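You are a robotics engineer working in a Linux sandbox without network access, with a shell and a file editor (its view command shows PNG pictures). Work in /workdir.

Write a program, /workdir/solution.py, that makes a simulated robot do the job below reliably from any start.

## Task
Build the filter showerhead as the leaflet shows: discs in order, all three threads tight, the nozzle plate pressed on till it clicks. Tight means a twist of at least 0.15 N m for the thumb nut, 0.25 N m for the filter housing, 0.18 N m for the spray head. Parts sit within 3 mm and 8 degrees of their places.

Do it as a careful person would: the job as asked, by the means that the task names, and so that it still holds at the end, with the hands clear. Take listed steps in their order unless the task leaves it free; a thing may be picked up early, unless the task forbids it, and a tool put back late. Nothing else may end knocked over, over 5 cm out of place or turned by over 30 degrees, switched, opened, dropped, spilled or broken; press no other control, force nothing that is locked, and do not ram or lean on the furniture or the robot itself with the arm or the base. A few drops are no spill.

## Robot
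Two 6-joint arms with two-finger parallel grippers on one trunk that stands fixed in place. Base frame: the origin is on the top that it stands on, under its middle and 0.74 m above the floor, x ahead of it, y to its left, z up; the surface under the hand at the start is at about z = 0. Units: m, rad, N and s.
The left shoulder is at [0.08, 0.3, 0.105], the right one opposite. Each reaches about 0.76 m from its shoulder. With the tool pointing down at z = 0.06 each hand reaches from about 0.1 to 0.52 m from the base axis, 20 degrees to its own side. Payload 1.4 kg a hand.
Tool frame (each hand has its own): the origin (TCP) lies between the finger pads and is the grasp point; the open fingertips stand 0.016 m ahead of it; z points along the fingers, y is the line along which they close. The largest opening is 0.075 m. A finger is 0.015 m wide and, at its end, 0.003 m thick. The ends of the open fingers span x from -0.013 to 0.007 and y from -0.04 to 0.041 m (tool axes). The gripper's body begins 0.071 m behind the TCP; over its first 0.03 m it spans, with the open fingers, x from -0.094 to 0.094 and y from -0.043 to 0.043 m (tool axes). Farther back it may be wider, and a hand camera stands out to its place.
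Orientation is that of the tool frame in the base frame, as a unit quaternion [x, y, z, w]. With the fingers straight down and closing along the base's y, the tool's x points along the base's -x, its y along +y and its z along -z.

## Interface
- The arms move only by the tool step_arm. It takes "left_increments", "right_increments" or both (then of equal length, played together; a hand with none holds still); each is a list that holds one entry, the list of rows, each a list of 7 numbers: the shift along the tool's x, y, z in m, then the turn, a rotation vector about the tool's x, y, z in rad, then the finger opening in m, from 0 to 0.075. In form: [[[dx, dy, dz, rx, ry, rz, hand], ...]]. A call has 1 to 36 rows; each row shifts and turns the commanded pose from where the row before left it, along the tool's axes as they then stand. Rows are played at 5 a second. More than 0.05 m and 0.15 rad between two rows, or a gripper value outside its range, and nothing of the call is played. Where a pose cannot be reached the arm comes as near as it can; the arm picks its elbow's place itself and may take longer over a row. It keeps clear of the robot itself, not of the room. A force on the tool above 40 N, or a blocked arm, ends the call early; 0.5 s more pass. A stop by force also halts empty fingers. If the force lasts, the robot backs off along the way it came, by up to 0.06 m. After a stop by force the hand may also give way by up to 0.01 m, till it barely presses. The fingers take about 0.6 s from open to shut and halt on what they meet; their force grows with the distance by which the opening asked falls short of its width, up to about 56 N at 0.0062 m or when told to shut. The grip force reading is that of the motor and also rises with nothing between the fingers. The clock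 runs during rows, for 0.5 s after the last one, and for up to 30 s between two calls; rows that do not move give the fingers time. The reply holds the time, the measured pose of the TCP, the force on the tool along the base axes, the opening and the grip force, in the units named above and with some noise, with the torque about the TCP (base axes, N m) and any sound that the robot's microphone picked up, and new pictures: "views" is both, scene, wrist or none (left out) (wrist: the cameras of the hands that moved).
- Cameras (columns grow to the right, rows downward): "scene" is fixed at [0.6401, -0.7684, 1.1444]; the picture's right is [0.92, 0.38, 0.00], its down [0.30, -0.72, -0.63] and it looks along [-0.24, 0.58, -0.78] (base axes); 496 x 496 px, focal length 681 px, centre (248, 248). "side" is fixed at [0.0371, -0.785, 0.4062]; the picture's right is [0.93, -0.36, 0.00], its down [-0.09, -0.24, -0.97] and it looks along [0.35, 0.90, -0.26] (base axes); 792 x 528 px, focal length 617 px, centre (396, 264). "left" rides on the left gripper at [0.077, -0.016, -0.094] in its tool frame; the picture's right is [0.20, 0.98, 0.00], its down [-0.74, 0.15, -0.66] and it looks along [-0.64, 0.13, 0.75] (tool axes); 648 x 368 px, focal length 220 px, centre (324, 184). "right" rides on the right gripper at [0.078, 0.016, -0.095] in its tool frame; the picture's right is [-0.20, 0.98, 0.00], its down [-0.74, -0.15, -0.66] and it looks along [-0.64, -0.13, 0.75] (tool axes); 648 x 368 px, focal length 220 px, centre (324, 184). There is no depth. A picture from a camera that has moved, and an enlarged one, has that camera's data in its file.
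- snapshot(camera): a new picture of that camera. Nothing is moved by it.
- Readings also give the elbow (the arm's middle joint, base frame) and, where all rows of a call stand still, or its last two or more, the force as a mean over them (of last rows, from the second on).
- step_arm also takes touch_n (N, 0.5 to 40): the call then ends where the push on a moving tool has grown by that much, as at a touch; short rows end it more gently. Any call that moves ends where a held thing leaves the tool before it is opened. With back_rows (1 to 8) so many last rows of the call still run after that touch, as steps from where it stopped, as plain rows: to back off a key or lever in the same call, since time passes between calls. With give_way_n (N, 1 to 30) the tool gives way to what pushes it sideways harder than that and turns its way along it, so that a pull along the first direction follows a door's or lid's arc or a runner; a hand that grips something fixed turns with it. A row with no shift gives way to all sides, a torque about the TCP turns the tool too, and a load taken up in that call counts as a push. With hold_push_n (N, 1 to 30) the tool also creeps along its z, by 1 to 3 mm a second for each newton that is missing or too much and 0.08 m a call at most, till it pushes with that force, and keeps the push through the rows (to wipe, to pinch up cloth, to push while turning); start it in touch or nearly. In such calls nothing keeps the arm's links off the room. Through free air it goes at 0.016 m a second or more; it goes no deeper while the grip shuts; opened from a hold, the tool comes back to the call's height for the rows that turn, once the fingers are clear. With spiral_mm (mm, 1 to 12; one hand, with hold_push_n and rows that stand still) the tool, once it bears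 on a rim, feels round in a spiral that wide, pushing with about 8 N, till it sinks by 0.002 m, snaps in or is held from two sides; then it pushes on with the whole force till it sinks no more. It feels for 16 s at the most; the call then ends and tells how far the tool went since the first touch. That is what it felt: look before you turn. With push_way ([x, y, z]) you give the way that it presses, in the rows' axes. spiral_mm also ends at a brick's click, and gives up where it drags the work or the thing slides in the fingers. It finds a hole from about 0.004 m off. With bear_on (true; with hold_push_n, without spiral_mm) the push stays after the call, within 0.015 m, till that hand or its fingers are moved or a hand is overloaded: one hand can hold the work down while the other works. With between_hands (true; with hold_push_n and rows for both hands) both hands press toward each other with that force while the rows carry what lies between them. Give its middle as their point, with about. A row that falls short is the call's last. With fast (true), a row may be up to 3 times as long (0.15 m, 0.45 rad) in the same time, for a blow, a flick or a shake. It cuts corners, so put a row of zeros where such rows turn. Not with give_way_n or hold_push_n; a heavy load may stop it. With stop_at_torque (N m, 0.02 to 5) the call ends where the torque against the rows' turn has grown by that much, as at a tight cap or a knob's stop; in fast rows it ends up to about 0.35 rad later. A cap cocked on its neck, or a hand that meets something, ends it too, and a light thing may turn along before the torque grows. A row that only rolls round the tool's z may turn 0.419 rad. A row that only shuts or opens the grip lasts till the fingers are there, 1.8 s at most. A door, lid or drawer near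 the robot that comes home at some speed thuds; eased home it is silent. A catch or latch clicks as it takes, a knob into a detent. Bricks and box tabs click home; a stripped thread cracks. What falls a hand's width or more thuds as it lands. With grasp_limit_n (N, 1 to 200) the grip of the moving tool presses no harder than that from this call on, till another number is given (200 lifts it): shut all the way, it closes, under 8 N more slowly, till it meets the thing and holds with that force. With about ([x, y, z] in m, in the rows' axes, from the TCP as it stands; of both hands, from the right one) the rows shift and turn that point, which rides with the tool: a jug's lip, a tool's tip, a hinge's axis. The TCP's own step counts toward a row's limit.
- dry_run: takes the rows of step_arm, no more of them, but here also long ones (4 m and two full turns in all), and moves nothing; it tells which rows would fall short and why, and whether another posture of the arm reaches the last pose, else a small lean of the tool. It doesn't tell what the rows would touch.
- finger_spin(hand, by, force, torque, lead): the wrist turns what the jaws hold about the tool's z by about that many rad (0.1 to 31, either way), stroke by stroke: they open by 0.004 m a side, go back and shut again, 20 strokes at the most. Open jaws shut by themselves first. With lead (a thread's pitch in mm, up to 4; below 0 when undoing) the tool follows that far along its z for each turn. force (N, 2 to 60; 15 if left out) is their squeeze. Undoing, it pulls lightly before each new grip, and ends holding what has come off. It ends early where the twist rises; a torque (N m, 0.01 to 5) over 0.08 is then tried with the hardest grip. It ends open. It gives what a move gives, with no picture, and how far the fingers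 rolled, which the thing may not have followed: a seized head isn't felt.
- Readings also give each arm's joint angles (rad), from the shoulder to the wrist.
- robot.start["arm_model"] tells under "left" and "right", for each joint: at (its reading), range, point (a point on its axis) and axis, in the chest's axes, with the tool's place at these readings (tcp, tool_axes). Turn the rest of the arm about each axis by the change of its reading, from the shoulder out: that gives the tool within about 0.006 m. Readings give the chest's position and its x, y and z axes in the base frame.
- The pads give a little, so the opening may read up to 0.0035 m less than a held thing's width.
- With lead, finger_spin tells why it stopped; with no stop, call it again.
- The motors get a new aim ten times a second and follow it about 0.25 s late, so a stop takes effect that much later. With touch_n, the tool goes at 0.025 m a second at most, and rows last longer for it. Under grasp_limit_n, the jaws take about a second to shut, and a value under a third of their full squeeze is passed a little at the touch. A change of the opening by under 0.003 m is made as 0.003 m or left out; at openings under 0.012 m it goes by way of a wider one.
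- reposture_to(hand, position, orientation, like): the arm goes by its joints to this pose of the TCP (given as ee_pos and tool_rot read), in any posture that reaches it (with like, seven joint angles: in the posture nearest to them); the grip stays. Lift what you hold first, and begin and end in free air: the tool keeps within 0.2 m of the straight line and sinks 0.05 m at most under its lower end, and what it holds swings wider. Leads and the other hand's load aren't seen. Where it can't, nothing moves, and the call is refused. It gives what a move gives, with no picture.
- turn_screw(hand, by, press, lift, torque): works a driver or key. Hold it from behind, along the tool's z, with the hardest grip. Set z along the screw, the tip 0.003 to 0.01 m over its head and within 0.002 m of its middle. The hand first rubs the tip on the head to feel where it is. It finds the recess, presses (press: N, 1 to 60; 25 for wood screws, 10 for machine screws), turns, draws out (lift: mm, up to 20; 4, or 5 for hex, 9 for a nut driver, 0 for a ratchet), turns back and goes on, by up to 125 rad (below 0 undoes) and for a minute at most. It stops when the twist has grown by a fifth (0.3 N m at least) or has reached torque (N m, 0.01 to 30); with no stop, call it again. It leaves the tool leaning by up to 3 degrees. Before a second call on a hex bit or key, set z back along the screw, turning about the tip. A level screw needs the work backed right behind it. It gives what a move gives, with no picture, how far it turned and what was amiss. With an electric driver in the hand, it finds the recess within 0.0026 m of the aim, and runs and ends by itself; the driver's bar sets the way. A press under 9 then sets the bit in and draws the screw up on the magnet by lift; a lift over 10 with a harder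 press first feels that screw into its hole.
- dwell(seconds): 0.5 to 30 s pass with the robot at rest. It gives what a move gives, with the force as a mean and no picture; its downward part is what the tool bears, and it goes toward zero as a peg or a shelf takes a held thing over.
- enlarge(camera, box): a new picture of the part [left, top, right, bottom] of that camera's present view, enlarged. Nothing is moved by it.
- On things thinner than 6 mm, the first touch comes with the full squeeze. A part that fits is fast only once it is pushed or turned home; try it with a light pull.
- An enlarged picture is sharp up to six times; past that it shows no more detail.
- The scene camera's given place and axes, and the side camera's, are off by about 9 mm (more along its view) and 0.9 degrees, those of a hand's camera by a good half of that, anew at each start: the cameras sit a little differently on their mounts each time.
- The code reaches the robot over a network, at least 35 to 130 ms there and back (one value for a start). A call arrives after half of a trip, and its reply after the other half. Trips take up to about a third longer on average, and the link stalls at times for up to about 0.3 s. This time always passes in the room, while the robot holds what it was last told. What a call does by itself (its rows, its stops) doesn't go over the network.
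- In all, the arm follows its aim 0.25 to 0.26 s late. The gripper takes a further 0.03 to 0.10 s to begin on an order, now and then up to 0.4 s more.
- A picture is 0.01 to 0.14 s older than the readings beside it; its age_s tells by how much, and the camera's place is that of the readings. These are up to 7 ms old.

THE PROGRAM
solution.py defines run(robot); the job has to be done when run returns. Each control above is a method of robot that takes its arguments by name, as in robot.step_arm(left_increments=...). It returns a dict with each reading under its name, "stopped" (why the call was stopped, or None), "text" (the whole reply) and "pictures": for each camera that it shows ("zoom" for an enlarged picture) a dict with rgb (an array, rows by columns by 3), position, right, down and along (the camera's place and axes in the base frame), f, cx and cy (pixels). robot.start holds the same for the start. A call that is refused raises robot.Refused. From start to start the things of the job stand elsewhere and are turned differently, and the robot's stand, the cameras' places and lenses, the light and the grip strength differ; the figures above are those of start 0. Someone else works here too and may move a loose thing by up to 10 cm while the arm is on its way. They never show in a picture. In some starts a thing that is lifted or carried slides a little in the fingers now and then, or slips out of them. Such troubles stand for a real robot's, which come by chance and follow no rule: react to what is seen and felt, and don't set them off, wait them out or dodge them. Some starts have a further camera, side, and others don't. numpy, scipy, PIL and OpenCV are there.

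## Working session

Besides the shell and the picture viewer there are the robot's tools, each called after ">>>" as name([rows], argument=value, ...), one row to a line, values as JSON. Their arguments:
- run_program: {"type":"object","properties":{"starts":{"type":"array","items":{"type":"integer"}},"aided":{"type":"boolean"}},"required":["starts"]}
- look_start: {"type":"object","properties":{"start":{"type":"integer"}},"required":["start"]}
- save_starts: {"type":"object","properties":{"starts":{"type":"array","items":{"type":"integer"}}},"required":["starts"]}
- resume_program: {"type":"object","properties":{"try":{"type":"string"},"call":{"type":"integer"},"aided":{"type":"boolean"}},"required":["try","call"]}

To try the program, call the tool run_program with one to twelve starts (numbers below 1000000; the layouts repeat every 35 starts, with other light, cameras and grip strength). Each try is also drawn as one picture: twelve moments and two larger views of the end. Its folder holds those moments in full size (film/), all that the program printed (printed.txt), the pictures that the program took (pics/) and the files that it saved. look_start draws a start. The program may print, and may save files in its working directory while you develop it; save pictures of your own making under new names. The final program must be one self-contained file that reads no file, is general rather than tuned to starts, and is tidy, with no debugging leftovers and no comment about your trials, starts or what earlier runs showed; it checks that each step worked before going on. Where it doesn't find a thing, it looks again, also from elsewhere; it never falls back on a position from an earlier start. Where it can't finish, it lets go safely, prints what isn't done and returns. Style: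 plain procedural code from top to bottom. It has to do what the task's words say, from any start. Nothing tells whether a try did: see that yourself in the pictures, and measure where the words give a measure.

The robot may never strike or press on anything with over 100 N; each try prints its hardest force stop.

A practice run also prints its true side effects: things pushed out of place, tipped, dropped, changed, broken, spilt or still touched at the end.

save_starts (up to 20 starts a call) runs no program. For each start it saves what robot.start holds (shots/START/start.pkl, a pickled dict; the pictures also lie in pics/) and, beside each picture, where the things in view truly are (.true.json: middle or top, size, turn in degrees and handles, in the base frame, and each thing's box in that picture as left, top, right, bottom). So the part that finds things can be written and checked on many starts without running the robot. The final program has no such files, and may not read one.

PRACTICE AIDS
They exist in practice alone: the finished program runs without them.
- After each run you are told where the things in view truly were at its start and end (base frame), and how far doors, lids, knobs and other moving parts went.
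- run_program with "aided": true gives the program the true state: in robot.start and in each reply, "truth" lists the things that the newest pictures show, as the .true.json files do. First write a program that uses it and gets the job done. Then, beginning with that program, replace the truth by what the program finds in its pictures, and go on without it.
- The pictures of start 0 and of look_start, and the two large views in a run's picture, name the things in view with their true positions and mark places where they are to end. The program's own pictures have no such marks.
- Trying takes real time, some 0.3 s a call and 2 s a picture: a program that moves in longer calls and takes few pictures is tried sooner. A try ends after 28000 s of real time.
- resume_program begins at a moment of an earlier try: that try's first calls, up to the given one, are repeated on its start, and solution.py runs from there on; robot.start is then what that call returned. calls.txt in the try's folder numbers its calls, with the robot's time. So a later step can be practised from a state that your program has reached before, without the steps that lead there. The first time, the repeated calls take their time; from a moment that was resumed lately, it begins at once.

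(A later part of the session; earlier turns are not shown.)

```bash
cd /workdir; wc -l src/*.py; cat src/a_arm.py src/b_move.py
```

```text
  189 src/a_arm.py
  115 src/b_move.py
  133 src/c_plan.py
   63 src/d_see.py
   46 src/dev.py
  119 src/e_match.py
   82 src/f_colour.py
  122 src/g_calib.py
   91 src/h_find.py
  167 src/i_parts.py
  287 src/j_take.py
  241 src/k_fit.py
   76 src/l_run.py
 1731 total
import cv2
import numpy as np
from scipy.optimize import least_squares
from scipy.spatial.distance import cdist
from scipy.spatial.transform import Rotation

SIDE = {"left": 1, "right": -1}
OTHER = {"left": "right", "right": "left"}
UP = np.array([0.0, 0.0, 1.0])
WIDE = 0.075

# The six joints of an arm: their ranges, their stiffness, the lag that friction gives them, and a raised resting posture.
LOW = np.array([-2.583, -0.9, 0.7, -1.536, -1.536, -2.059])
HIGH = np.array([3.019, 2.059, 3.054, 1.536, 1.536, 2.059])
STIFF = np.array([80, 80, 80, 10, 10, 10])
LAG = np.array([0.004, 0.012, 0.012, 0.011, 0.006, 0.006])
REST = np.array([0.0, -0.55, 1.75, 1.3, 0.0, 0.0])
AXES = (2, 1, 1, 1, 0, 2)
LINKS = np.array([[0.02, 0, 0], [0, 0, 0.264], [-0.06, 0, 0.245], [0, 0, 0.074], [0, 0, 0], [0.044, 0, 0.1663]])
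MAST = np.array([(0, 0, 0.01, 0.055)] + [(-0.3 * max(z - 0.1, 0), 0, z, 0.04) for z in np.arange(0.06, 0.7, 0.04)])

# What makes an arm differ from its readings: joint zeros, joint sag per N m, shift and turn of its foot,
# shift and turn of its camera. The usual value and the spread of each.
ZERO, SAG, FOOT, LEAN, MOUNT, SKEW = slice(0, 6), slice(6, 12), slice(12, 15), slice(15, 18), slice(18, 21), slice(21, 24)
USUAL = np.r_[np.zeros(6), 0, 0.001, 0.002, 0.008, 0.027, 0, 0, 0, 0.008, 0, -0.008, 0, np.zeros(6)]
SPREAD = np.r_[0.015, 0.02, 0.02, 0.06, 0.035, 0.035, 1e-6, 0.0005, 0.001, 0.003, 0.008, 1e-6,
               [0.015] * 3, [0.009] * 3, [0.007] * 3, [0.008] * 3]

state = {}
errors = {}
aim = {}
opening = {}
load = {}
things = {}
held = {}
built = []
tried = []


class Trouble(Exception):
    """A step that did not work."""


class Slip(Trouble):
    """A part that left the fingers."""


# ---------------------------------------------------------------- geometry

def norm(v):
    return np.linalg.norm(v, axis=-1)


def unit(v):
    return v / (norm(v)[..., None] + 1e-12)


def rot(vector):
    return Rotation.from_rotvec(vector).as_matrix()


def rotvec(matrix):
    return Rotation.from_matrix(matrix).as_rotvec()


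def turn(axis, angle):
    """Turns about the x, y or z axis, for one angle or an array of them."""
    angle = np.asarray(angle, float)
    matrix = np.zeros(angle.shape + (3, 3))
    i, j = (axis + 1) % 3, (axis + 2) % 3
    matrix[..., axis, axis] = 1
    matrix[..., i, i] = matrix[..., j, j] = np.cos(angle)
    matrix[..., j, i] = np.sin(angle)
    matrix[..., i, j] = -np.sin(angle)
    return matrix


def apply(matrix, vector):
    return (matrix @ np.asarray(vector)[..., None])[..., 0]


def tool_axes(heading, tilt):
    """The fingers close level; they point down at tilt 0 and rise toward the heading."""
    return turn(2, heading) @ turn(1, np.pi - np.asarray(tilt))


def foot(hand):
    return np.array([0.06, 0.3 * SIDE[hand], 0.105])


def bearing(hand, point):
    way = point - foot(hand)
    return np.arctan2(way[1], way[0])


# ---------------------------------------------------------------- the arms

def chain(hand, q):
    """The places of the joints followed by the TCP, and the axes of each link."""
    points, frames = [np.broadcast_to(foot(hand), q.shape[:-1] + (3,))], [np.eye(3)]
    for j in range(6):
        frames.append(frames[-1] @ turn(AXES[j], q[..., j]))
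        points.append(points[-1] + frames[-1] @ LINKS[j])
    return points, frames[1:]


def forward(hand, q):
    points, frames = chain(hand, q)
    return points[6], frames[5]


def jacobian(hand, q):
    """How the TCP shifts and the tool turns with each joint, one row a joint."""
    points, frames = chain(hand, q)
    axes = np.array([frames[j][:, AXES[j]] for j in range(6)])
    return np.c_[np.cross(axes, points[6] - np.array(points[:6])), axes]


def inverse(hand, p, axes):
    """Joint angles for tool poses; the elbow comes out straight where they are too far."""
    wrist = p - axes @ LINKS[5] - foot(hand)
    swing = np.arctan2(wrist[..., 1], wrist[..., 0])
    local = turn(2, -swing) @ axes
    pitch = (np.arctan2(local[..., 0, 2], local[..., 2, 2]) + 1) % (2 * np.pi) - 1
    out = norm(wrist[..., :2]) - 0.02 - 0.074 * np.sin(pitch)
    up = wrist[..., 2] - 0.074 * np.cos(pitch)
    a, b = 0.264, norm(LINKS[2])
    bend = np.arccos(np.clip((out ** 2 + up ** 2 - a * a - b * b) / (2 * a * b), -1, 1))
    shoulder = np.arctan2(out, up) - np.arctan2(b * np.sin(bend), a + b * np.cos(bend))
    elbow = bend + np.arctan2(0.06, 0.245)
    return np.stack([swing, shoulder, elbow, pitch - shoulder - elbow, -np.arcsin(np.clip(local[..., 1, 2], -1, 1)),
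                     np.arctan2(local[..., 1, 0], local[..., 1, 1])], -1)


def weight_torque(hand, q):
    """The torque that the arm's own weight puts on each joint."""
    points, frames = chain(hand, q)
    masses = [(1, 1.47, (points[1] + points[2]) / 2), (2, 0.98, (points[2] + points[3]) / 2),
              (3, 0.47, (points[3] + points[4]) / 2), (5, 0.9, points[4] + 0.053 * frames[5][..., 2])]
    torque = np.zeros(q.shape)
    for j in range(1, 5):
        lever = sum(mass * (middle - points[j]) for link, mass, middle in masses if link >= j)
        axis = frames[j][..., AXES[j]]
        torque[..., j] = 9.81 * (lever[..., 0] * axis[..., 1] - lever[..., 1] * axis[..., 0])
    return torque


def true_joints(hand, q, e):
    return q + e[ZERO] + e[SAG] * weight_torque(hand, q)


def true_pose(hand, q, e=None):
    """Where the tool really is at these joint readings."""
    e = errors[hand] if e is None else e
    p, axes = forward(hand, true_joints(hand, q, e))
    lean = rot(e[LEAN])
    return foot(hand) + e[FOOT] + (p - foot(hand)) @ lean.T, lean @ axes


def joints_for(hand, p, axes):
    """The joint readings at which the tool really is at this pose."""
    e = errors[hand]
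    lean = rot(e[LEAN])
    q = inverse(hand, foot(hand) + (p - foot(hand) - e[FOOT]) @ lean, lean.T @ axes) - e[ZERO]
    return q - e[SAG] * weight_torque(hand, q)


def slack(q):
    """How far the joints are from the ends of their ranges."""
    return np.minimum(q - LOW, HIGH - q).min(-1)


def reading(hand, name):
    return np.array(state["reply"][f"{hand}_{name}"])


def joints(hand):
    j, s = reading(hand, "joint angles"), SIDE[hand]
    q = np.array([-s * j[0], j[1], j[3], j[4], -s * (j[5] - np.pi / 2), -s * j[6]])
    fine = inverse(hand, reading(hand, "ee_pos"), forward(hand, q)[1])
    return fine if np.abs(fine - q).max() < 0.01 else q


def pose(hand):
    return true_pose(hand, joints(hand))


def width(hand):
    return float(reading(hand, "gripper_width"))


# ---------------------------------------------------------------- moving

def command(name, **arguments):
    reply = getattr(state["robot"], name)(**arguments)
    if "left_ee_pos" in reply:
        state["reply"] = reply
    return reply


def rows_to(hand, p, axes, least=1):
    """Rows that take the commanded pose to this one, rounded as the robot rounds them."""
    p0, axes0 = aim[hand]
    count = max(least, int(norm(p - p0) / 0.048) + 1, int(norm(rotvec(axes0.T @ axes)) / 0.145) + 1)
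    rows = []
    for left in range(count, 0, -1):
        shift, spin = np.round((p - p0) @ axes0 / left, 4), np.round(rotvec(axes0.T @ axes) / left, 4)
        p0, axes0 = p0 + axes0 @ shift, axes0 @ rot(spin)
        rows.append([*shift.tolist(), *spin.tolist(), opening[hand]])
    aim[hand] = p0, axes0
    return rows


def still(hand, count):
    return [[0.0] * 6 + [opening[hand]]] * count


def rebase(hand):
    """Makes the commanded pose the measured one, so that it is known again."""
    aim[hand] = forward(hand, joints(hand))
    try:
        command("reposture_to", hand=hand, position=reading(hand, "ee_pos").tolist(),
                orientation=reading(hand, "tool_rot").tolist(), like=reading(hand, "joint angles").tolist())
    except state["robot"].Refused:
        pass


def send(hand, rows, **options):
    """Plays rows and tells whether they ran to their end."""
    for first in range(0, len(rows), 36):
        reply = command("step_arm", **{f"{hand}_increments": [rows[first:first + 36]]}, **options)
        if reply["stopped"] or "out of reach" in reply["text"] or "commanded pose" in reply["text"]:
            for each in SIDE:
                rebase(each)
            if len(load[hand]) and "left the tool" in reply["text"]:
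                raise Slip(f"the {held['name']} slipped out of the fingers")
            return False
    return True


def follow(hand, path, rest=0, push=0.0, **options):
    """Goes through these joint readings, one row each, leading every joint by its lag and bearing down with a push in N."""
    path = np.vstack([joints(hand), path])
    lead, rows = inverse(hand, *aim[hand]) - path[0], []
    for before, q, force in zip(path, path[1:], np.broadcast_to(push, len(path) - 1)):
        lead = np.clip(lead + 4 * (q - before), -LAG, LAG)
        rows += rows_to(hand, *forward(hand, q + lead - force * jacobian(hand, q)[:, 2] / STIFF))
    return send(hand, rows + still(hand, rest), **options)


def settle(hand, p, axes, tolerance=0.0005, tries=10):
    """Nudges the joints through their friction till the tool is at this pose; the last bit is left to the wrist."""
    goal, weights = joints_for(hand, p, axes), np.array([1, 1, 0.4])
    for count in range(tries):
        q, (at, turned) = joints(hand), pose(hand)
        off, askew, allowed = (p - at) * weights, norm(rotvec(turned.T @ axes)), tolerance * (1 + count / tries)
        if norm(off) < allowed and askew < 0.02:
            return True
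        wrist = jacobian(hand, q)[3:5, :3] * weights
        trim = np.linalg.lstsq(wrist.T, off, rcond=None)[0]
        miss = np.r_[0, 0, 0, trim, 0] if norm(off - trim @ wrist) < 0.8 * allowed and askew + norm(trim) < 0.02 else goal - q
        way = np.sign(miss) * (abs(miss) > 0.0007)
        lead = way * (np.maximum(way * (inverse(hand, *aim[hand]) - q), 0.7 * LAG) + abs(miss))
        if not send(hand, rows_to(hand, *forward(hand, q + np.clip(lead, -0.04, 0.04)), 3) + still(hand, 1)):
            break
    return False


def line(start, end, step):
    """Tool poses at even steps along a straight line."""
    spin = rotvec(start[1].T @ end[1])
    count = int(max(norm(end[0] - start[0]) / step, norm(spin) / (5 * step))) + 1
    part = np.arange(1, count + 1)[:, None] / count
    return start[0] + part * (end[0] - start[0]), start[1] @ rot(part * spin)


def glide(hand, p, axes, step=0.012, **options):
    """Moves the tool along a straight line."""
    return follow(hand, joints_for(hand, *line(pose(hand), (p, axes), step)), **options)


def sink(hand, p, axes, depth=0.012):
    """Lowers the tool to a pose or onto what holds it up; over the last depth, each short move makes up for the one before."""
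    left = np.clip(pose(hand)[0][2] - p[2] - 0.002, 0, depth)
    out = unit((p - foot(hand)) * [1, 1, 0])
    across = np.cross(UP, out)
    free, gaps = glide(hand, p + left * UP, axes, 0.003), []
    while free:
        off = p - pose(hand)[0]
        gaps.append(-off[2])
        if gaps[-1] < 0.0006 or (len(gaps) > 8 and gaps[-9] - gaps[-1] < 0.0015):
            break
        step = np.clip(min(left, gaps[-1]), 0.0008, 0.0015)
        left = min(left, gaps[-1]) - step
        shift = 0.6 * (off @ out) * out + (abs(off @ across) > 0.0005) * (off @ across) * across - step * UP
        free = send(hand, rows_to(hand, aim[hand][0] + shift, aim[hand][1]))
    state["gaps"] = np.round(np.array(gaps) * 1000, 1)  # dev


def fingers(hand, to, force=200, step=1.0):
    """Opens or shuts the fingers, by steps of at least the given size if there is one."""
    gaps = np.linspace(width(hand), to, int(abs(to - width(hand)) / step) + 1)[1:-1]
    opening[hand] = round(float(to), 4)
    send(hand, [[0.0] * 6 + [round(gap, 4)] for gap in gaps.tolist()] + still(hand, 2), grasp_limit_n=force)
```

```bash
cd /workdir; cat src/c_plan.py src/d_see.py src/e_match.py
```

```text
# ---------------------------------------------------------------- keeping clear of things

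def hand_balls(hand, gap):
    """Balls (x, y, z, radius) that cover the fingers, the gripper and its camera, in tool axes."""
    balls = []
    for s in (1, -1):
        for z, xs, out, radius in ((0.011, (0.002, -0.008), 0.0, 0.005), (-0.005, (0.001, -0.018), 0.004, 0.007),
                                   (-0.025, (-0.002, -0.02, -0.035), 0.008, 0.01),
                                   (-0.048, (-0.005, -0.03, -0.055, -0.078, -0.095), 0.011, 0.014)):
            balls += [(x, s * (gap / 2 + out), z, radius) for x in xs]
        balls += [(0.002, s * (gap / 2 + out), z, radius) for out, z, radius in ((0.003, 0.002, 0.006), (0.006, -0.014, 0.008), (0.013, -0.036, 0.01), (0.019, -0.05, 0.011), (0.01, -0.064, 0.011))]
    balls += [(x, y, -0.076, 0.019) for x in (-0.012, -0.047, -0.083) for y in (-0.027, 0, 0.027)]
    balls += [(-0.044, 0, z, 0.036) for z in (-0.1, -0.135, -0.17)]
    balls += [(x, -0.14 * SIDE[hand] * (x + 0.044), -0.105, radius)
              for x, radius in ((0, 0.013), (0.025, 0.013), (0.05, 0.013), (0.085, 0.022))]
    return np.array(balls)


def arm_balls(hand, q, gap, carried=()):
    """Middles and radii of balls that cover an arm (the first ten), its hand and what it carries."""
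    points, frames = chain(hand, true_joints(hand, q, errors[hand]))
    knee = points[2] + frames[2] @ [-0.06, 0, 0.03]
    arm = [points[1] + part * (points[2] - points[1]) for part in (0.3, 0.55, 0.8, 1)]
    arm += [knee + part * (points[3] - knee) for part in (0, 0.25, 0.5, 0.75, 1)]
    arm.append(points[4] + frames[3] @ [-0.06, 0, 0])
    balls = np.vstack([hand_balls(hand, gap), *carried])
    middles = np.concatenate([np.stack(arm, -2), points[6][..., None, :] + balls[:, :3] @ np.swapaxes(frames[5], -1, -2)], -2)
    return foot(hand) + errors[hand][FOOT] + (middles - foot(hand)) @ rot(errors[hand][LEAN]).T, np.r_[[0.045] * 9, 0.04, balls[:, 3]]


def post(p, radius, top, half=(0, 0), yaw=0.0):
    """An obstacle: a rectangle on the table, widened by a radius, up to a height."""
    return p[0], p[1], radius, top, *half, np.cos(yaw), np.sin(yaw)


def beside(points, posts):
    """How far points lie beside each post, seen from above."""
    x, y = points[..., None, 0] - posts[:, 0], points[..., None, 1] - posts[:, 1]
    along, across = abs(x * posts[:, 6] + y * posts[:, 7]) - posts[:, 4], abs(y * posts[:, 6] - x * posts[:, 7]) - posts[:, 5]
    return np.hypot(np.maximum(along, 0), np.maximum(across, 0)) + np.minimum(np.maximum(along, across), 0) - posts[:, 2]


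def obstacles(*ignored):
    plates = [post(foot(hand) + errors[hand][FOOT], 0, 0.022, (0.038, 0.102)) for hand in SIDE]
    return np.array(plates + [row for name, thing in things.items() if name not in ignored for row in thing["posts"]])


def rooms(hand, q, posts, gap, carried=(), floor=0.0):
    """The room between each ball of an arm and the floor, the posts and the robot; the fingertips may reach the floor."""
    middles, radii = arm_balls(hand, q, gap, carried)
    across = beside(middles, posts)
    above = middles[..., None, 2] - posts[:, 3]
    room = np.where((across > 0) & (above > 0), np.hypot(across, above), np.maximum(across, above)).min(-1)
    room = np.minimum(room, middles[..., 2] - floor + 0.01 * (radii < 0.009))
    others, sizes = arm_balls(OTHER[hand], joints(OTHER[hand]), opening[OTHER[hand]], load[OTHER[hand]])
    fixed = np.vstack([np.c_[others, sizes + 0.012], MAST, [(*foot(OTHER[hand])[:2], z, 0.07) for z in (0.02, 0.09)]])
    room = np.minimum(room, (cdist(middles.reshape(-1, 3), fixed[:, :3]) - fixed[:, 3]).min(-1).reshape(room.shape))
    own = np.concatenate([middles[..., :3, :], np.broadcast_to(foot(hand) - [[0, 0, 0.08], [0, 0, 0.01]], q.shape[:-1] + (2, 3))], -2)
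    room[..., 10:] = np.minimum(room[..., 10:], norm(middles[..., 10:, None, :] - own[..., None, :, :]).min(-1) - 0.06)
    return room - radii, radii < 0.009


def clearance(hand, q, posts, floor=0.0):
    return rooms(hand, q, posts, opening[hand], load[hand], floor)[0].min(-1)


def awkwardness(hand, p, axes, posts, gap):
    """How near joint ends and obstacles come along runs of tool poses: 0 if they are far, infinite if they are met."""
    q = joints_for(hand, p, np.broadcast_to(axes, p.shape + (3,)))
    ease = np.zeros(p.shape[:-2] + (3,))
    ease[..., 0] = slack(q).min(-1) / 0.25
    able = ease[..., 0] > 0.15
    if able.any():
        room, tips = rooms(hand, q[able], posts, gap)
        ease[able, 1:] = np.c_[room[..., ~tips].min((-1, -2)) / 0.02, room[..., tips].min((-1, -2)) / 0.008 + 0.2]
    return np.where(ease.min(-1) > 0.15, (np.maximum(1 - ease, 0) ** 2).sum(-1), np.inf)


def route(a, b, room):
    """Joint postures from a to b with free straight moves between them; None if none is found."""
    ends = np.array([a, b])
    tight = room(ends) - 0.003

    def free(x, y):
        q = np.linspace(x, y, int(np.abs(y - x).max() / 0.04) + 3)
        need = np.minimum(0.025, (tight + 0.06 * np.abs(q[:, None] - ends).max(-1)).min(-1))
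        return (room(q) > need).all()

    if free(a, b):
        return [a, b]
    dice, trees = np.random.RandomState(1), [[[a]], [[b]]]
    for count in range(900):
        tree, rest = trees[count % 2], trees[1 - count % 2]
        middle = a + (b - a) * dice.rand()
        wish = np.clip(middle + 0.4 * dice.rand() * (REST - middle) * [0, 1, 1, 1, 0, 0] + 0.4 * dice.randn(6), LOW + 0.08, HIGH - 0.08)
        branch = min(tree, key=lambda path: np.abs(path[-1] - wish).sum())
        q = branch[-1] + (wish - branch[-1]) * min(1, dice.choice([0.2, 0.6]) / np.abs(wish - branch[-1]).max())
        if not free(branch[-1], q):
            continue
        tree.append(branch + [q])
        meeting = min(rest, key=lambda path: np.abs(path[-1] - q).sum())
        if free(meeting[-1], q):
            path = (tree[-1] + meeting[::-1])[::1 - 2 * (count % 2)]
            short, i = [a], 0
            while i < len(path) - 1:
                i = next(j for j in range(len(path) - 1, i, -1) if j == i + 1 or free(path[i], path[j]))
                short.append(path[i])
            return short
    return None


def travel(hand, q):
    """Takes an arm to a posture on a way that touches nothing."""
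    for _ in range(3):
        if np.abs(joints(hand) - q).max() < 0.03 and abs(width(hand) - opening[hand]) * (not len(load[hand])) < 0.003:
            return
        posts = obstacles(*[held["name"]] if len(load[hand]) else [])
        corners = route(joints(hand), q, lambda x: clearance(hand, x, posts, 0.05))
        if corners is None:
            raise Trouble(f"no free way for the {hand} arm")
        path = []
        for a, b in zip(corners, corners[1:]):
            p, axes = forward(hand, np.linspace(a, b, 11))
            spin = norm(rotvec(np.swapaxes(axes[:-1], 1, 2) @ axes[1:])).max()
            count = int(10 * max(norm(np.diff(p, axis=0)).max() / 0.038, spin / 0.12, np.abs(b - a).max() / 1.5)) + 1
            part = np.r_[0.4, np.arange(1, count), count - 0.4, count] / count if count > 1 else np.array([0.5, 1])
            path += list(a + part[:, None] * (b - a))
        if follow(hand, path, rest=1) and np.abs(joints(hand) - q).max() < 0.05:
            return
        rebase(hand)
    raise Trouble(f"the {hand} arm was stopped on its way")


# ---------------------------------------------------------------- pictures

def camera_axes(picture):
    return Rotation.from_matrix(np.array([picture["right"], picture["down"], picture["along"]]).T).as_matrix()


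def camera_at(hand, p, axes, e=None):
    """The place and axes of a hand's camera for a tool pose."""
    e = errors[hand] if e is None else e
    offset, mounted = state["mount"][hand]
    return p + axes @ (offset + e[MOUNT]), axes @ rot(e[SKEW]) @ mounted


def view_of(hand, picture):
    """A hand camera's picture, with the joint readings at which it was taken."""
    return placed({"hand": hand, "q": joints(hand), "gap": width(hand), "other": (joints(OTHER[hand]), width(OTHER[hand])),
                   "rgb": np.asarray(picture["rgb"]),
                   "f": picture["f"], "c": np.array([picture["cx"], picture["cy"]]) - 0.5})


def placed(view):
    """Sets where the camera really was, by the present knowledge of the arm."""
    view["p"], view["R"] = camera_at(view["hand"], *true_pose(view["hand"], view["q"]))
    return view


def project(view, points):
    local = (points - view["p"]) @ view["R"]
    return view["c"] + view["f"] * local[..., :2] / np.maximum(local[..., 2:], 1e-3)


def rays(view, pixels):
    flat = (np.asarray(pixels) - view["c"]) / view["f"]
    return unit(np.concatenate([flat, np.ones(flat.shape[:-1] + (1,))], -1) @ view["R"].T)


def snapshot(hand):
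    return view_of(hand, command("snapshot", camera=hand)["pictures"][hand])


def close_up(hand, point, radius):
    """An enlarged picture of what lies within a radius of a point."""
    f, size = state["lens"][hand]
    p, axes = camera_at(hand, *pose(hand))
    local = (point - p) @ axes
    depth = max(local[2], 0.03)
    half = np.clip(f * radius * norm(local) / depth ** 2, size[1] / 12, size[1] / 2) * size / size[1]
    corner = np.clip(size / 2 + f * local[:2] / depth - half, 0, size - 2 * half)
    box = [int(v) for v in (*corner, *(corner + 2 * half))]
    return view_of(hand, command("enlarge", camera=hand, box=box)["pictures"]["zoom"])


def begin(robot):
    """Takes in the robot's first readings."""
    state.update(robot=robot, reply=robot.start, mount={}, lens={})
    for hand in SIDE:
        errors[hand], opening[hand], load[hand] = USUAL.copy(), WIDE, ()
        aim[hand] = p, axes = forward(hand, joints(hand))
        picture = robot.start["pictures"][hand]
        state["mount"][hand] = (np.array(picture["position"]) - p) @ axes, axes.T @ camera_axes(picture)
        state["lens"][hand] = picture["f"], np.array(np.shape(picture["rgb"])[1::-1])


# ---------------------------------------------------------------- matching outlines of round things

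def frame(axis):
    """Axes whose z is the given one."""
    x = unit(np.cross([0, 1, 0] if abs(axis[1]) < 0.9 else [1, 0, 0], axis))
    return np.array([x, np.cross(axis, x), axis]).T


def hidden(shape, points, eye):
    """Which points the round body with this profile (radius, height) hides from the eye."""
    a, b = shape[:-1], shape[1:]
    way, far = unit(eye - points), norm(eye - points)[:, None]
    x, y, z, dx, dy, dz = (column[:, None] for column in (*points.T, *way.T))
    flat = np.abs(b[:, 1] - a[:, 1]) < 1e-6
    with np.errstate(all="ignore"):
        t = (a[flat, 1] - z) / dz
        r = np.hypot(x + t * dx, y + t * dy)
        covered = ((t > 0.0007) & (t < far) & ((r - a[flat, 0]) * (r - b[flat, 0]) < 0)).any(1)
        a, b = a[~flat], b[~flat]
        slope = (b[:, 0] - a[:, 0]) / (b[:, 1] - a[:, 1])
        r, dr = a[:, 0] - 2e-5 + slope * (z - a[:, 1]), slope * dz
        square, linear = dx * dx + dy * dy - dr * dr, x * dx + y * dy - r * dr
        root = np.sqrt(linear * linear - square * (x * x + y * y - r * r))
        for t in ((root - linear) / square, (-root - linear) / square):
            covered |= ((t > 0.0007) & (t < far) & ((z + t * dz - a[:, 1]) * (z + t * dz - b[:, 1]) < 0)).any(1)
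    return covered


def outline(shape, eye, gap):
    """Points on the visible rims and flanks of a round body, and the way the line runs at each."""
    points, ways = [], []
    for i, (r, z, sharp) in enumerate(shape):
        if r > 0:
            angle = np.linspace(0, 2 * np.pi, max(16, int(2 * np.pi * r / gap)), endpoint=False)
            out = eye[0] * np.cos(angle) + eye[1] * np.sin(angle) - r
            facing = [dz * out > dr * (eye[2] - z) for dr, dz, _ in np.diff(shape[max(i - 1, 0):i + 2], axis=0)]
            angle = angle[(facing[0] != facing[-1]) | (sharp > 0)]
            points.append(np.c_[r * np.cos(angle), r * np.sin(angle), 0 * angle + z])
            ways.append(np.c_[-np.sin(angle), np.cos(angle), 0 * angle])
    for (r0, z0, _), (r1, z1, _) in zip(shape, shape[1:]):
        cosine = (r0 + (r1 - r0) * (eye[2] - z0) / (z1 - z0)) / norm(eye[:2]) if z1 - z0 > 0.0012 else 1
        if abs(cosine) < 1:
            count = max(2, int((z1 - z0) / gap))
            for angle in np.arctan2(eye[1], eye[0]) + np.array([1, -1]) * np.arccos(cosine):
                a, b = (np.array([r * np.cos(angle), r * np.sin(angle), z]) for r, z in ((r0, z0), (r1, z1)))
                points.append(a + (np.arange(count)[:, None] + 0.5) / count * (b - a))
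                ways.append(np.tile(unit(b - a), (count, 1)))
    points, ways = np.vstack(points), np.vstack(ways)
    seen = ~hidden(shape, points, eye)
    return points[seen], ways[seen]


def inside(view, pixels, border=3):
    return ((pixels > border) & (pixels < np.array(view["rgb"].shape[1::-1]) - 1 - border)).all(-1)


def behind_robot(view, points, trim):
    """Which points the robot, made a little thinner, hides from a view."""
    if "robot" not in view:
        hand = view["hand"]
        own = np.column_stack(arm_balls(hand, view["q"], view["gap"]))[np.r_[:10, 10 + np.flatnonzero(hand_balls(hand, WIDE)[:, 2] > -0.09)]]
        view["robot"] = np.vstack([own, np.column_stack(arm_balls(OTHER[hand], *view["other"])), MAST * [1, 1, 1, 0.8],
                                   [(*foot(h)[:2], z, 0.04) for h in SIDE for z in (0.045, 0.105)]]) - [*view["p"], 0]
    middles, radii = view["robot"][:, :3], view["robot"][:, 3] - trim
    along = unit(points - view["p"]) @ middles.T
    return ((along > 0) & (along < norm(points - view["p"])[..., None]) & (norm(middles) ** 2 - along ** 2 < radii ** 2)).any(-1)


def contour(view, thing):
    """The outline of a round thing, flattened along its dent if it has one: its points from its foot, and their normals in the picture."""
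    shape, p, axes, dent = thing["shape"], thing["p"], frame(thing["axis"]), thing.get("dent", np.zeros(3))
    eye = (view["p"] - p) @ axes
    if not inside(view, project(view, p + shape[:, 1:2] * thing["axis"]), -view["f"] * 0.04 / norm(eye)).any():
        return np.zeros((0, 3)), np.zeros((0, 2))
    points, ways = np.array(outline(shape, eye, max(2.5 * norm(eye) / view["f"], 0.0006))) @ axes.T @ (np.eye(3) - np.outer(unit(dent), dent))
    pixels = project(view, p + points)
    along = unit(project(view, p + points + 1e-4 * ways) - pixels)
    seen = inside(view, pixels) & ~behind_robot(view, p + points, 0.001)
    return points[seen], np.c_[along[:, 1], -along[:, 0]][seen]


def sample(image, pixels, how=cv2.INTER_LINEAR):
    grid = np.clip(pixels, -9, 9999).reshape(-1, pixels.shape[-2], 2).astype(np.float32)
    values = cv2.remap(image, grid, None, how, borderMode=cv2.BORDER_REPLICATE)
    return values.reshape(pixels.shape[:-1] + image.shape[2:])


def soft(view):
    if "soft" not in view:
        view["soft"] = cv2.GaussianBlur(np.sqrt(view["rgb"].astype(np.float32) / 255), (0, 0), 0.7)
    return view["soft"]


def best_shift(view, pixels, normals, reach):
    """The shift, of up to about so many pixels, that lays an outline best on edges that run its way."""
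    if "grain" not in view:
        x, y = (cv2.Sobel(soft(view), -1, k, 1 - k) / 8 for k in (1, 0))
        view["grain"] = np.dstack([(x * x - y * y).sum(-1), (2 * x * y).sum(-1)]) / ((x * x + y * y).sum(-1, keepdims=True) + 1e-4)
    grain = cv2.GaussianBlur(view["grain"], (0, 0), reach / 22)
    shifts = np.stack(np.meshgrid(*[np.linspace(-reach, reach, 31)] * 2), -1).reshape(-1, 2)
    doubled = np.c_[normals[:, 0] ** 2 - normals[:, 1] ** 2, 2 * normals[:, 0] * normals[:, 1]]
    scores = np.einsum("snk,nk->s", sample(grain, shifts[:, None] + pixels), doubled)
    return shifts[(scores * (1 - 0.25 * (norm(shifts) / reach) ** 2)).argmax()]


def edges(view, pixels, normals, reach):
    """The clearest edge near each pixel along its normal, and how much to trust it."""
    steps = np.arange(-reach - 1, reach + 1.01, 0.5)
    across = pixels[:, None] + steps[:, None] * normals[:, None]
    along = np.c_[-normals[:, 1], normals[:, 0]][:, None]
    strip = sum(sample(soft(view), across + k * along, cv2.INTER_CUBIC) for k in (-1.5, 0, 1.5)) / 3
    slope = norm(np.gradient(strip, 0.5, axis=1))
    peaks = (slope[:, 1:-1] >= slope[:, :-2]) & (slope[:, 1:-1] > slope[:, 2:])
    best = (peaks * np.sqrt(slope[:, 1:-1]) * np.exp(-0.5 * (steps[1:-1] / reach) ** 2)).argmax(1) + 1
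    a, b, c = (slope[np.arange(len(pixels)), best + k] for k in (-1, 0, 1))
    offset = np.where(peaks.any(1), steps[best] + 0.25 * (a - c) / np.minimum(a - 2 * b + c, -1e-9), 0)
    return pixels + offset[:, None] * normals, peaks.any(1) * np.clip(b / 0.03, 0, 1)
```

```bash
cd /workdir; cat src/f_colour.py src/g_calib.py src/h_find.py
```

```text
# ---------------------------------------------------------------- colours

# Lightness, redness and yellowness (see tint), and how much each may differ.
COLOURS = {"table": ((4.9, 0.015, 0.01), (0.45, 0.055, 0.05)), "pale": ((5.25, 0.16, 0.1), (0.35, 0.05, 0.045)),
           "black": ((3.75, 0.2, 0.15), (0.5, 0.15, 0.2)), "red": ((4.55, 0.9, 0.4), (0.45, 0.32, 0.15)),
           "orange": ((4.85, 0.58, 0.58), (0.35, 0.13, 0.13)), "yellow": ((4.9, 0.29, 0.85), (0.45, 0.1, 0.27)),
           "green": ((5.05, -0.01, 0.27), (0.45, 0.06, 0.09)), "blue": ((4.6, -0.33, -0.42), (0.5, 0.14, 0.14)),
           "wood": ((5.05, 0.29, 0.34), (0.4, 0.07, 0.09))}


def pixel_grid(view, step):
    rows, columns = view["rgb"].shape[:2]
    return np.stack(np.meshgrid(np.arange(step // 2, columns, step), np.arange(step // 2, rows, step)), -1)


def on_level(view, pixels, z):
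    """Where the rays through these pixels meet a level plane."""
    way = rays(view, pixels)
    return view["p"] + way * ((z - view["p"][2]) / np.minimum(way[..., 2:], -1e-3))


def open_view(view):
    """A mask of the pixels in which the robot itself does not show."""
    if "open" not in view:
        met = behind_robot(view, view["p"] + rays(view, pixel_grid(view, 4)), 0)
        view["open"] = cv2.resize(1 - met.astype(np.float32), view["rgb"].shape[1::-1]) > 0.9
    return view["open"]


def logs(view):
    r, g, b = np.moveaxis(np.log(cv2.GaussianBlur(view["rgb"].astype(np.float32), (0, 0), 0.7) + 10), -1, 0)
    return np.dstack([(r + g + b) / 3, r - g, g - b])


def find_cast(views):
    """A camera's colour cast, from the bluest part of the table."""
    some = np.vstack([logs(view)[4::8, 4::8][norm(on_level(view, pixel_grid(view, 8), 0)[..., :2] - [0.3, 0]) < 0.5] for view in views])
    some = some[some[:, 0] > 4.5]
    low, high = np.percentile(some[:, 1] + some[:, 2], [3, 25])
    state["cast", views[0]["hand"]] = np.median(some[abs(some[:, 1] + some[:, 2] - (low + high) / 2) < (high - low) / 2], 0) * [0, 1, 1]


def tint(view):
    """Each pixel's lightness, redness and yellowness as logarithms, the last two counted from the table's."""
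    if "tint" not in view:
        view["tint"] = (logs(view) - state["cast", view["hand"]]).astype(np.float32)
    return view["tint"]


def painted(view, colour):
    """For each pixel, how much it is of a colour and whether it can be seen at all."""
    if colour not in view:
        if colour == "edge":
            slope = np.sqrt(sum(cv2.Sobel(tint(view)[..., 0], -1, k, 1 - k) ** 2 for k in (0, 1)))
            like = cv2.GaussianBlur(np.clip(slope / 0.3 - 0.15, 0, 1), (0, 0), 1)
        else:
            if "odds" not in view:
                odds = {name: np.exp(-0.5 * norm((tint(view) - mean) / spread) ** 2) for name, (mean, spread) in COLOURS.items()}
                view["odds"] = {name: (odd / (0.1 + sum(odds.values()))).astype(np.float16) for name, odd in odds.items()}
            like = 1.1 * view["odds"][colour]
        view[colour] = np.pad(np.dstack([like * open_view(view), open_view(view)])[1:-1, 1:-1], [(1, 1), (1, 1), (0, 0)]).astype(np.float32)
    return view[colour]


def blobs(view):
    """The middles and colours of the round patches that the table surrounds."""
    t = tint(view)
    things = cv2.morphologyEx(((norm(t[..., 1:]) > 0.16) | (t[..., 0] < 4.2) | ~open_view(view)).astype(np.uint8),
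                              cv2.MORPH_OPEN, np.ones((3, 3), np.uint8))
    found = []
    for border in cv2.findContours(things, cv2.RETR_LIST, cv2.CHAIN_APPROX_NONE)[0]:
        pixels = border[:, 0]
        if len(pixels) < 20 or not inside(view, pixels, 1).all() or not open_view(view)[pixels[:, 1], pixels[:, 0]].all():
            continue
        (_, radius), middle = cv2.minEnclosingCircle(on_level(view, pixels, 0.007)[:, :2].astype(np.float32)), pixels.mean(0)
        area, hull = cv2.contourArea(border), cv2.contourArea(cv2.convexHull(border))
        ring = (middle + 0.7 * (pixels - middle)).astype(int)
        if 0.005 < radius < 0.05 and area > 0.9 * hull and things[ring[:, 1], ring[:, 0]].mean() > 0.8:
            found.append((middle, np.median(t[ring[:, 1], ring[:, 0]], 0)))
    return found


# ---------------------------------------------------------------- learning how the arms really stand

def tip_corners(gap):
    return np.array([[0.007, s * (gap / 2 + 0.0015), 0.016] for s in (1, -1)])


def find_tips(views):
    """The pixels of the two fingertips, which stay in place while the background changes."""
    grey = np.median([view["rgb"].mean(-1, dtype=np.float32) for view in views], 0).astype(np.float32)
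    fine = cv2.resize(grey, None, fx=5, fy=5, interpolation=cv2.INTER_CUBIC)
    dark = fine < (np.percentile(grey, 10) + np.percentile(grey, 50)) / 2
    labels = cv2.connectedComponents(dark.astype(np.uint8))[1]
    rows, columns = np.nonzero(labels == np.bincount(labels[dark]).argmax())
    p, axes = true_pose(views[0]["hand"], views[0]["q"])
    guesses = project(views[0], p + tip_corners(views[0]["gap"]) @ axes.T)[:, 0]
    tips = []
    for guess in guesses:
        side = (columns / 5 - guesses.mean()) * (guess - guesses.mean()) > 0
        top = np.sort(rows[side])[12]
        tips.append([columns[side & (rows < top + 9)].mean() / 5 - 0.4, top / 5 - 0.7])
    state["tips", views[0]["hand"]] = views[0], np.array(tips)


def softened(miss, scale):
    """Misses whose squares grow only slowly beyond a scale."""
    return np.sign(miss) * scale * np.sqrt(np.log1p((miss / scale) ** 2))


def cameras(views):
    return np.array([view["p"] for view in views]), np.array([view["R"] for view in views])


def calibrate(views, misses, more=()):
    """Finds the arms' errors, and more unknowns, that make the misses seen from these views least."""
    hands = np.array([view["hand"] for view in views])
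    q = np.array([view["q"] for view in views])

    def total(x):
        p, axes, rest = np.zeros((len(q), 3)), np.zeros((len(q), 3, 3)), [x[:48]]
        for hand, e in zip(SIDE, USUAL + SPREAD * x[:48].reshape(2, 24)):
            p[hands == hand], axes[hands == hand] = camera_at(hand, *true_pose(hand, q[hands == hand], e), e)
            view, tips = state["tips", hand]
            offset, mounted = camera_at(hand, np.zeros(3), np.eye(3), e)
            rest.append(6 * (project(dict(view, p=offset, R=mounted), tip_corners(view["gap"])) - tips).ravel())
        return np.concatenate([misses(x[48:], p, axes), *rest])

    x = least_squares(total, np.concatenate([(errors[hand] - USUAL) / SPREAD for hand in SIDE] + [more]), max_nfev=6).x
    errors.update(zip(SIDE, USUAL + SPREAD * x[:48].reshape(2, 24)))
    for view in views:
        placed(view)
    return x[48:]


def calibrate_roughly(views):
    """Makes the views agree on where the coloured patches lie, whatever they are."""
    calibrate(views, lambda *_: [])
    spots = [(i, np.r_[(pixel - view["c"]) / view["f"], 1], colour) for i, view in enumerate(views) for pixel, colour in blobs(view)]
    if len(spots) < 10:
        raise Trouble("too little is seen on the table")
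    index, ways, colours = (np.array(column) for column in zip(*spots))
    a, b = np.nonzero((index[:, None] < index) & (norm((colours[:, None] - colours) * [0.4, 1, 1]) < 0.25))

    def apart(p, axes):
        way = apply(axes[index], ways)
        ground = p[index] + way * (0.01 - p[index, 2:]) / np.minimum(way[:, 2:], -0.1)
        return (ground[a] - ground[b])[:, :2]

    for reach in (0.1, 0.04, 0.015):
        near = norm(apart(*cameras(views))) < reach
        a, b = a[near], b[near]
        calibrate(views, lambda _, p, axes: softened(apart(p, axes).ravel(), reach / 5) / 0.003)


# ---------------------------------------------------------------- measuring where things are

def refine(things, views, reaches=(3, 2, 1), arms=False):
    """Shifts and tilts things, each by about its play, till their outlines lie on the edges in the views.

    The reaches, in mm, say how far off an edge may be in each round. With arms, the arms' errors are learnt too."""
    first = np.array([[thing["p"], thing["axis"]] for thing in things])
    play = np.array([thing["play"] for thing in things])
    frames = np.array([frame(axis) for axis in first[:, 1]])
    x = np.zeros(5 * len(things))

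    def moves(x):
        x = x.reshape(-1, 5)
        return x[:, :3] * play[:, [0, 0, 1]], rot(apply(frames[:, :, :2], x[:, 3:] * play[:, 2:]))

    for reach in reaches:
        turns, found = moves(x)[1], []
        for k, thing in enumerate(things):
            for i, view in enumerate(views):
                points, normals = contour(view, thing)
                if len(points) > 5:
                    pixels = max(1.5, reach / 1000 * view["f"] / norm(view["p"] - thing["p"]))
                    at = project(view, thing["p"] + points)
                    if pixels > 8:
                        edge, trust = edges(view, at + best_shift(view, at, normals, pixels), normals, 3 + pixels / 8)
                    else:
                        edge, trust = edges(view, at, normals, pixels)
                    weight = np.sqrt(trust * 10000 / view["f"] / (len(points) + 30))
                    found.append(np.c_[np.tile([k, i, view["f"], max(0.5, pixels / 4)], (len(points), 1)), points @ turns[k], normals, edge - view["c"], weight, trust])
        if not found:
            return np.zeros(len(things))
        found = np.vstack(found)
        (k, i), (f, scale), (weight, trust) = found[:, :2].T.astype(int), found[:, 2:4].T, found[:, 11:].T

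        def off_edge(x, p, axes):
            shifts, turns = moves(x)
            local = np.einsum("ni,nij->nj", (first[:, 0] + shifts)[k] + np.einsum("nij,nj->ni", turns[k], found[:, 4:7]) - p[i], axes[i])
            return ((f[:, None] * local[:, :2] / local[:, 2:] - found[:, 9:11]) * found[:, 7:9]).sum(1)

        def misses(x, p, axes):
            return np.r_[weight * softened(off_edge(x, p, axes), scale), x]

        x = calibrate(views, misses, x) if arms else least_squares(misses, x, args=cameras(views), max_nfev=8).x
        for thing, (p, axis), shift, turned in zip(things, first, *moves(x)):
            thing.update(p=p + shift, axis=turned @ axis)
    on_edge = trust * np.exp(-(off_edge(x, *cameras(views)) / (1.5 * scale)) ** 2)
    return np.bincount(k, on_edge, len(things)) / (np.bincount(k, minlength=len(things)) + 10)


# ---------------------------------------------------------------- finding things by their colours

def hoop(radius, z, count=12):
    angle = np.linspace(0, 2 * np.pi, count, endpoint=False) + 100 * radius
    return np.c_[radius * np.cos(angle), radius * np.sin(angle), np.full(count, z)] / 1000


def dots(xs, ys, z):
    return np.array([(x, y, z) for x in xs for y in ys]) / 1000


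def fringe(x, y, z):
    return np.vstack([dots((-x, x), (-0.7 * y, 0, 0.7 * y), z), dots((-0.8 * x, -0.3 * x, 0.3 * x, 0.8 * x), (-y, y), z)])


def patch(colour, radius, z, hole=True):
    """The marks of a round patch: its colour inside the rim, not outside or in its hole, and table around it."""
    return [(np.vstack([hoop(0.6 * radius, z, 6), hoop(0.85 * radius, z)]), colour, 0.8 if hole else 0.5),
            (hoop(1.2 * radius + 2, z), colour, -0.8), (hoop(2, z - 2, 3), colour, -0.3 if hole else 0.3),
            (hoop(1.2 * radius + 12, 0, 8), "table", 0.2)]


# What each kind of thing shows as it lies about: points (mm), their colour and their weight.
MARKS = {
    "pale": patch("pale", 23, 10), "copper": patch("yellow", 23, 13), "carbon": patch("black", 23, 13),
    "clay": patch("orange", 23, 13), "zeolite": patch("green", 23, 13), "nut": patch("blue", 14, 11),
    "plate": patch("pale", 29, 13, False), "head": patch("pale", 25, 62, False),
    "limiter": [(hoop(3, 14, 6), "yellow", 0.8), (hoop(13, 12, 6), "yellow", -1), (hoop(16, 5, 6), "table", 0.2)],
    "seal": [(hoop(27.5, 20, 24), "red", 1.3), (hoop(20, 20), "red", -1)],
    "washer": [(hoop(8.7, 20), "black", 1.5), (hoop(15, 20), "black", -1), (hoop(22, 8), "wood", 0.3)],
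    "board": [(np.vstack([fringe(66, 36, 8), dots((20,), (-20, 20), 8)]), "wood", 0.7), (fringe(75, 45, 8), "wood", -0.7),
              (hoop(27.5, 20) - [0.024, 0, 0], "red", 0.4)],
    "block": [(fringe(46, 36, 28), "wood", 0.5), (hoop(17, 74), "pale", 0.3),
              (np.vstack([fringe(47, 37, 15), dots((-65, -57, 57, 65), (-6, 6), 2)]), "table", -0.5),
              (np.vstack([dots((-63, 63), (-32, -22, 22, 32), 0), dots((-40, -15, 15, 40), (-52, 52), 10)]), "table", 0.7)],
    "housing": [(dots((-35, -15, 5, 25, 40), (-29, 29), 29), "edge", 0.5),
                (np.vstack([dots((-65, -48, 50), (-20, 20), 50), dots((-65, -48, 50), (0,), 58)]), "edge", 0.4),
                (np.vstack([dots((-61, -53, 49), (-14, 0, 14), 55), dots((58,), (0,), 36)]), "table", -0.7),
                (np.vstack([dots((-50, -20, 10, 40), (-43, 43), 29), dots((-15, 0, 15), (-10, 10), 40)]), "edge", -0.5),
                (np.vstack([dots((-50, -20, 10, 40), (-45, 45), 29), dots((63,), (-24, 24), 29)]), "table", 0.7)],
    "leaflet": [(np.vstack([dots(range(-195, 200, 39), (-95 + z / 2,), z) for z in (20, 100, 200)]), "pale", 0.3),
                (np.vstack([dots(range(-175, 180, 25), (-95 + z / 2,), z) for z in (45, 110, 175)]), "edge", 0.6),
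                (dots(range(-195, 200, 39), (-115,), 0), "table", 0.3), (dots((-225, 225), (-95, -80, -65), 0), "table", 0.3)],
}


def tipped(poses):
    """The axes of poses given as x, y, z, a tilt about x and y, and a turn about z."""
    return rot(poses[..., 3:] * [1, 1, 0]) @ turn(2, poses[..., 5])


def likeness(kind, views, poses):
    """How well a kind of thing at each of these poses explains the views; about 1 at best."""
    if len(poses) > 5000:
        return np.concatenate([likeness(kind, views, some) for some in np.array_split(poses, len(poses) // 5000 + 1)])
    score, axes = 0, np.swapaxes(tipped(poses), 1, 2)
    for points, colour, weight in MARKS[kind]:
        places = poses[:, None, :3] + points @ axes
        total = sum(sample(painted(view, colour), project(view, places)) for view in views)
        score = score + weight * (total[..., 0] / (total[..., 1] + 0.1)).mean(-1)
    return score


def improve(kind, views, start, spread, count=150):
    """The best pose near this one and its likeness, by ever closer trials."""
    dice, best = np.random.RandomState(0), start[None]
    for shrink in 0.7 ** np.arange(7):
        poses = np.vstack([best, best[dice.randint(len(best), size=count)] + shrink * dice.randn(count, 6) * spread])
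        scores = likeness(kind, views, poses)
        best = poses[np.argsort(-scores)[:count // 20]]
    return best[0], scores.max()


def candidates(kind, views, middle, reach, posts, count):
    """The likeliest poses for a kind of thing within reach of a point, clear of the posts."""
    size = norm(MARKS[kind][0][0][:, :2]).max()
    step, turns = np.clip(size / 4, 0.003, 0.04), 24 if size > 0.04 else 1
    places = np.stack(np.meshgrid(*[np.arange(-reach, reach, step)] * 2), -1).reshape(-1, 2)
    places = places[norm(places) < reach] + middle[:2]
    places = places[beside(places, posts).min(1) > min(size / 2, 0.015)]
    if not len(places):
        return []
    poses = np.vstack([np.c_[places, np.zeros((len(places), 3)), np.full(len(places), yaw)] for yaw in np.arange(turns) * 2 * np.pi / turns])
    scores, found = likeness(kind, views, poses), []
    for _ in range(min(count, len(poses))):
        best = poses[scores.argmax()]
        scores[(norm(poses[:, :2] - best[:2]) < 0.03) & (np.cos(poses[:, 5] - best[5]) > 0.7)] = -9
        found.append(improve(kind, views, best, np.array([step / 2, step / 2, 0, 0, 0, 0.15 * (turns > 1)])))
    return found
```

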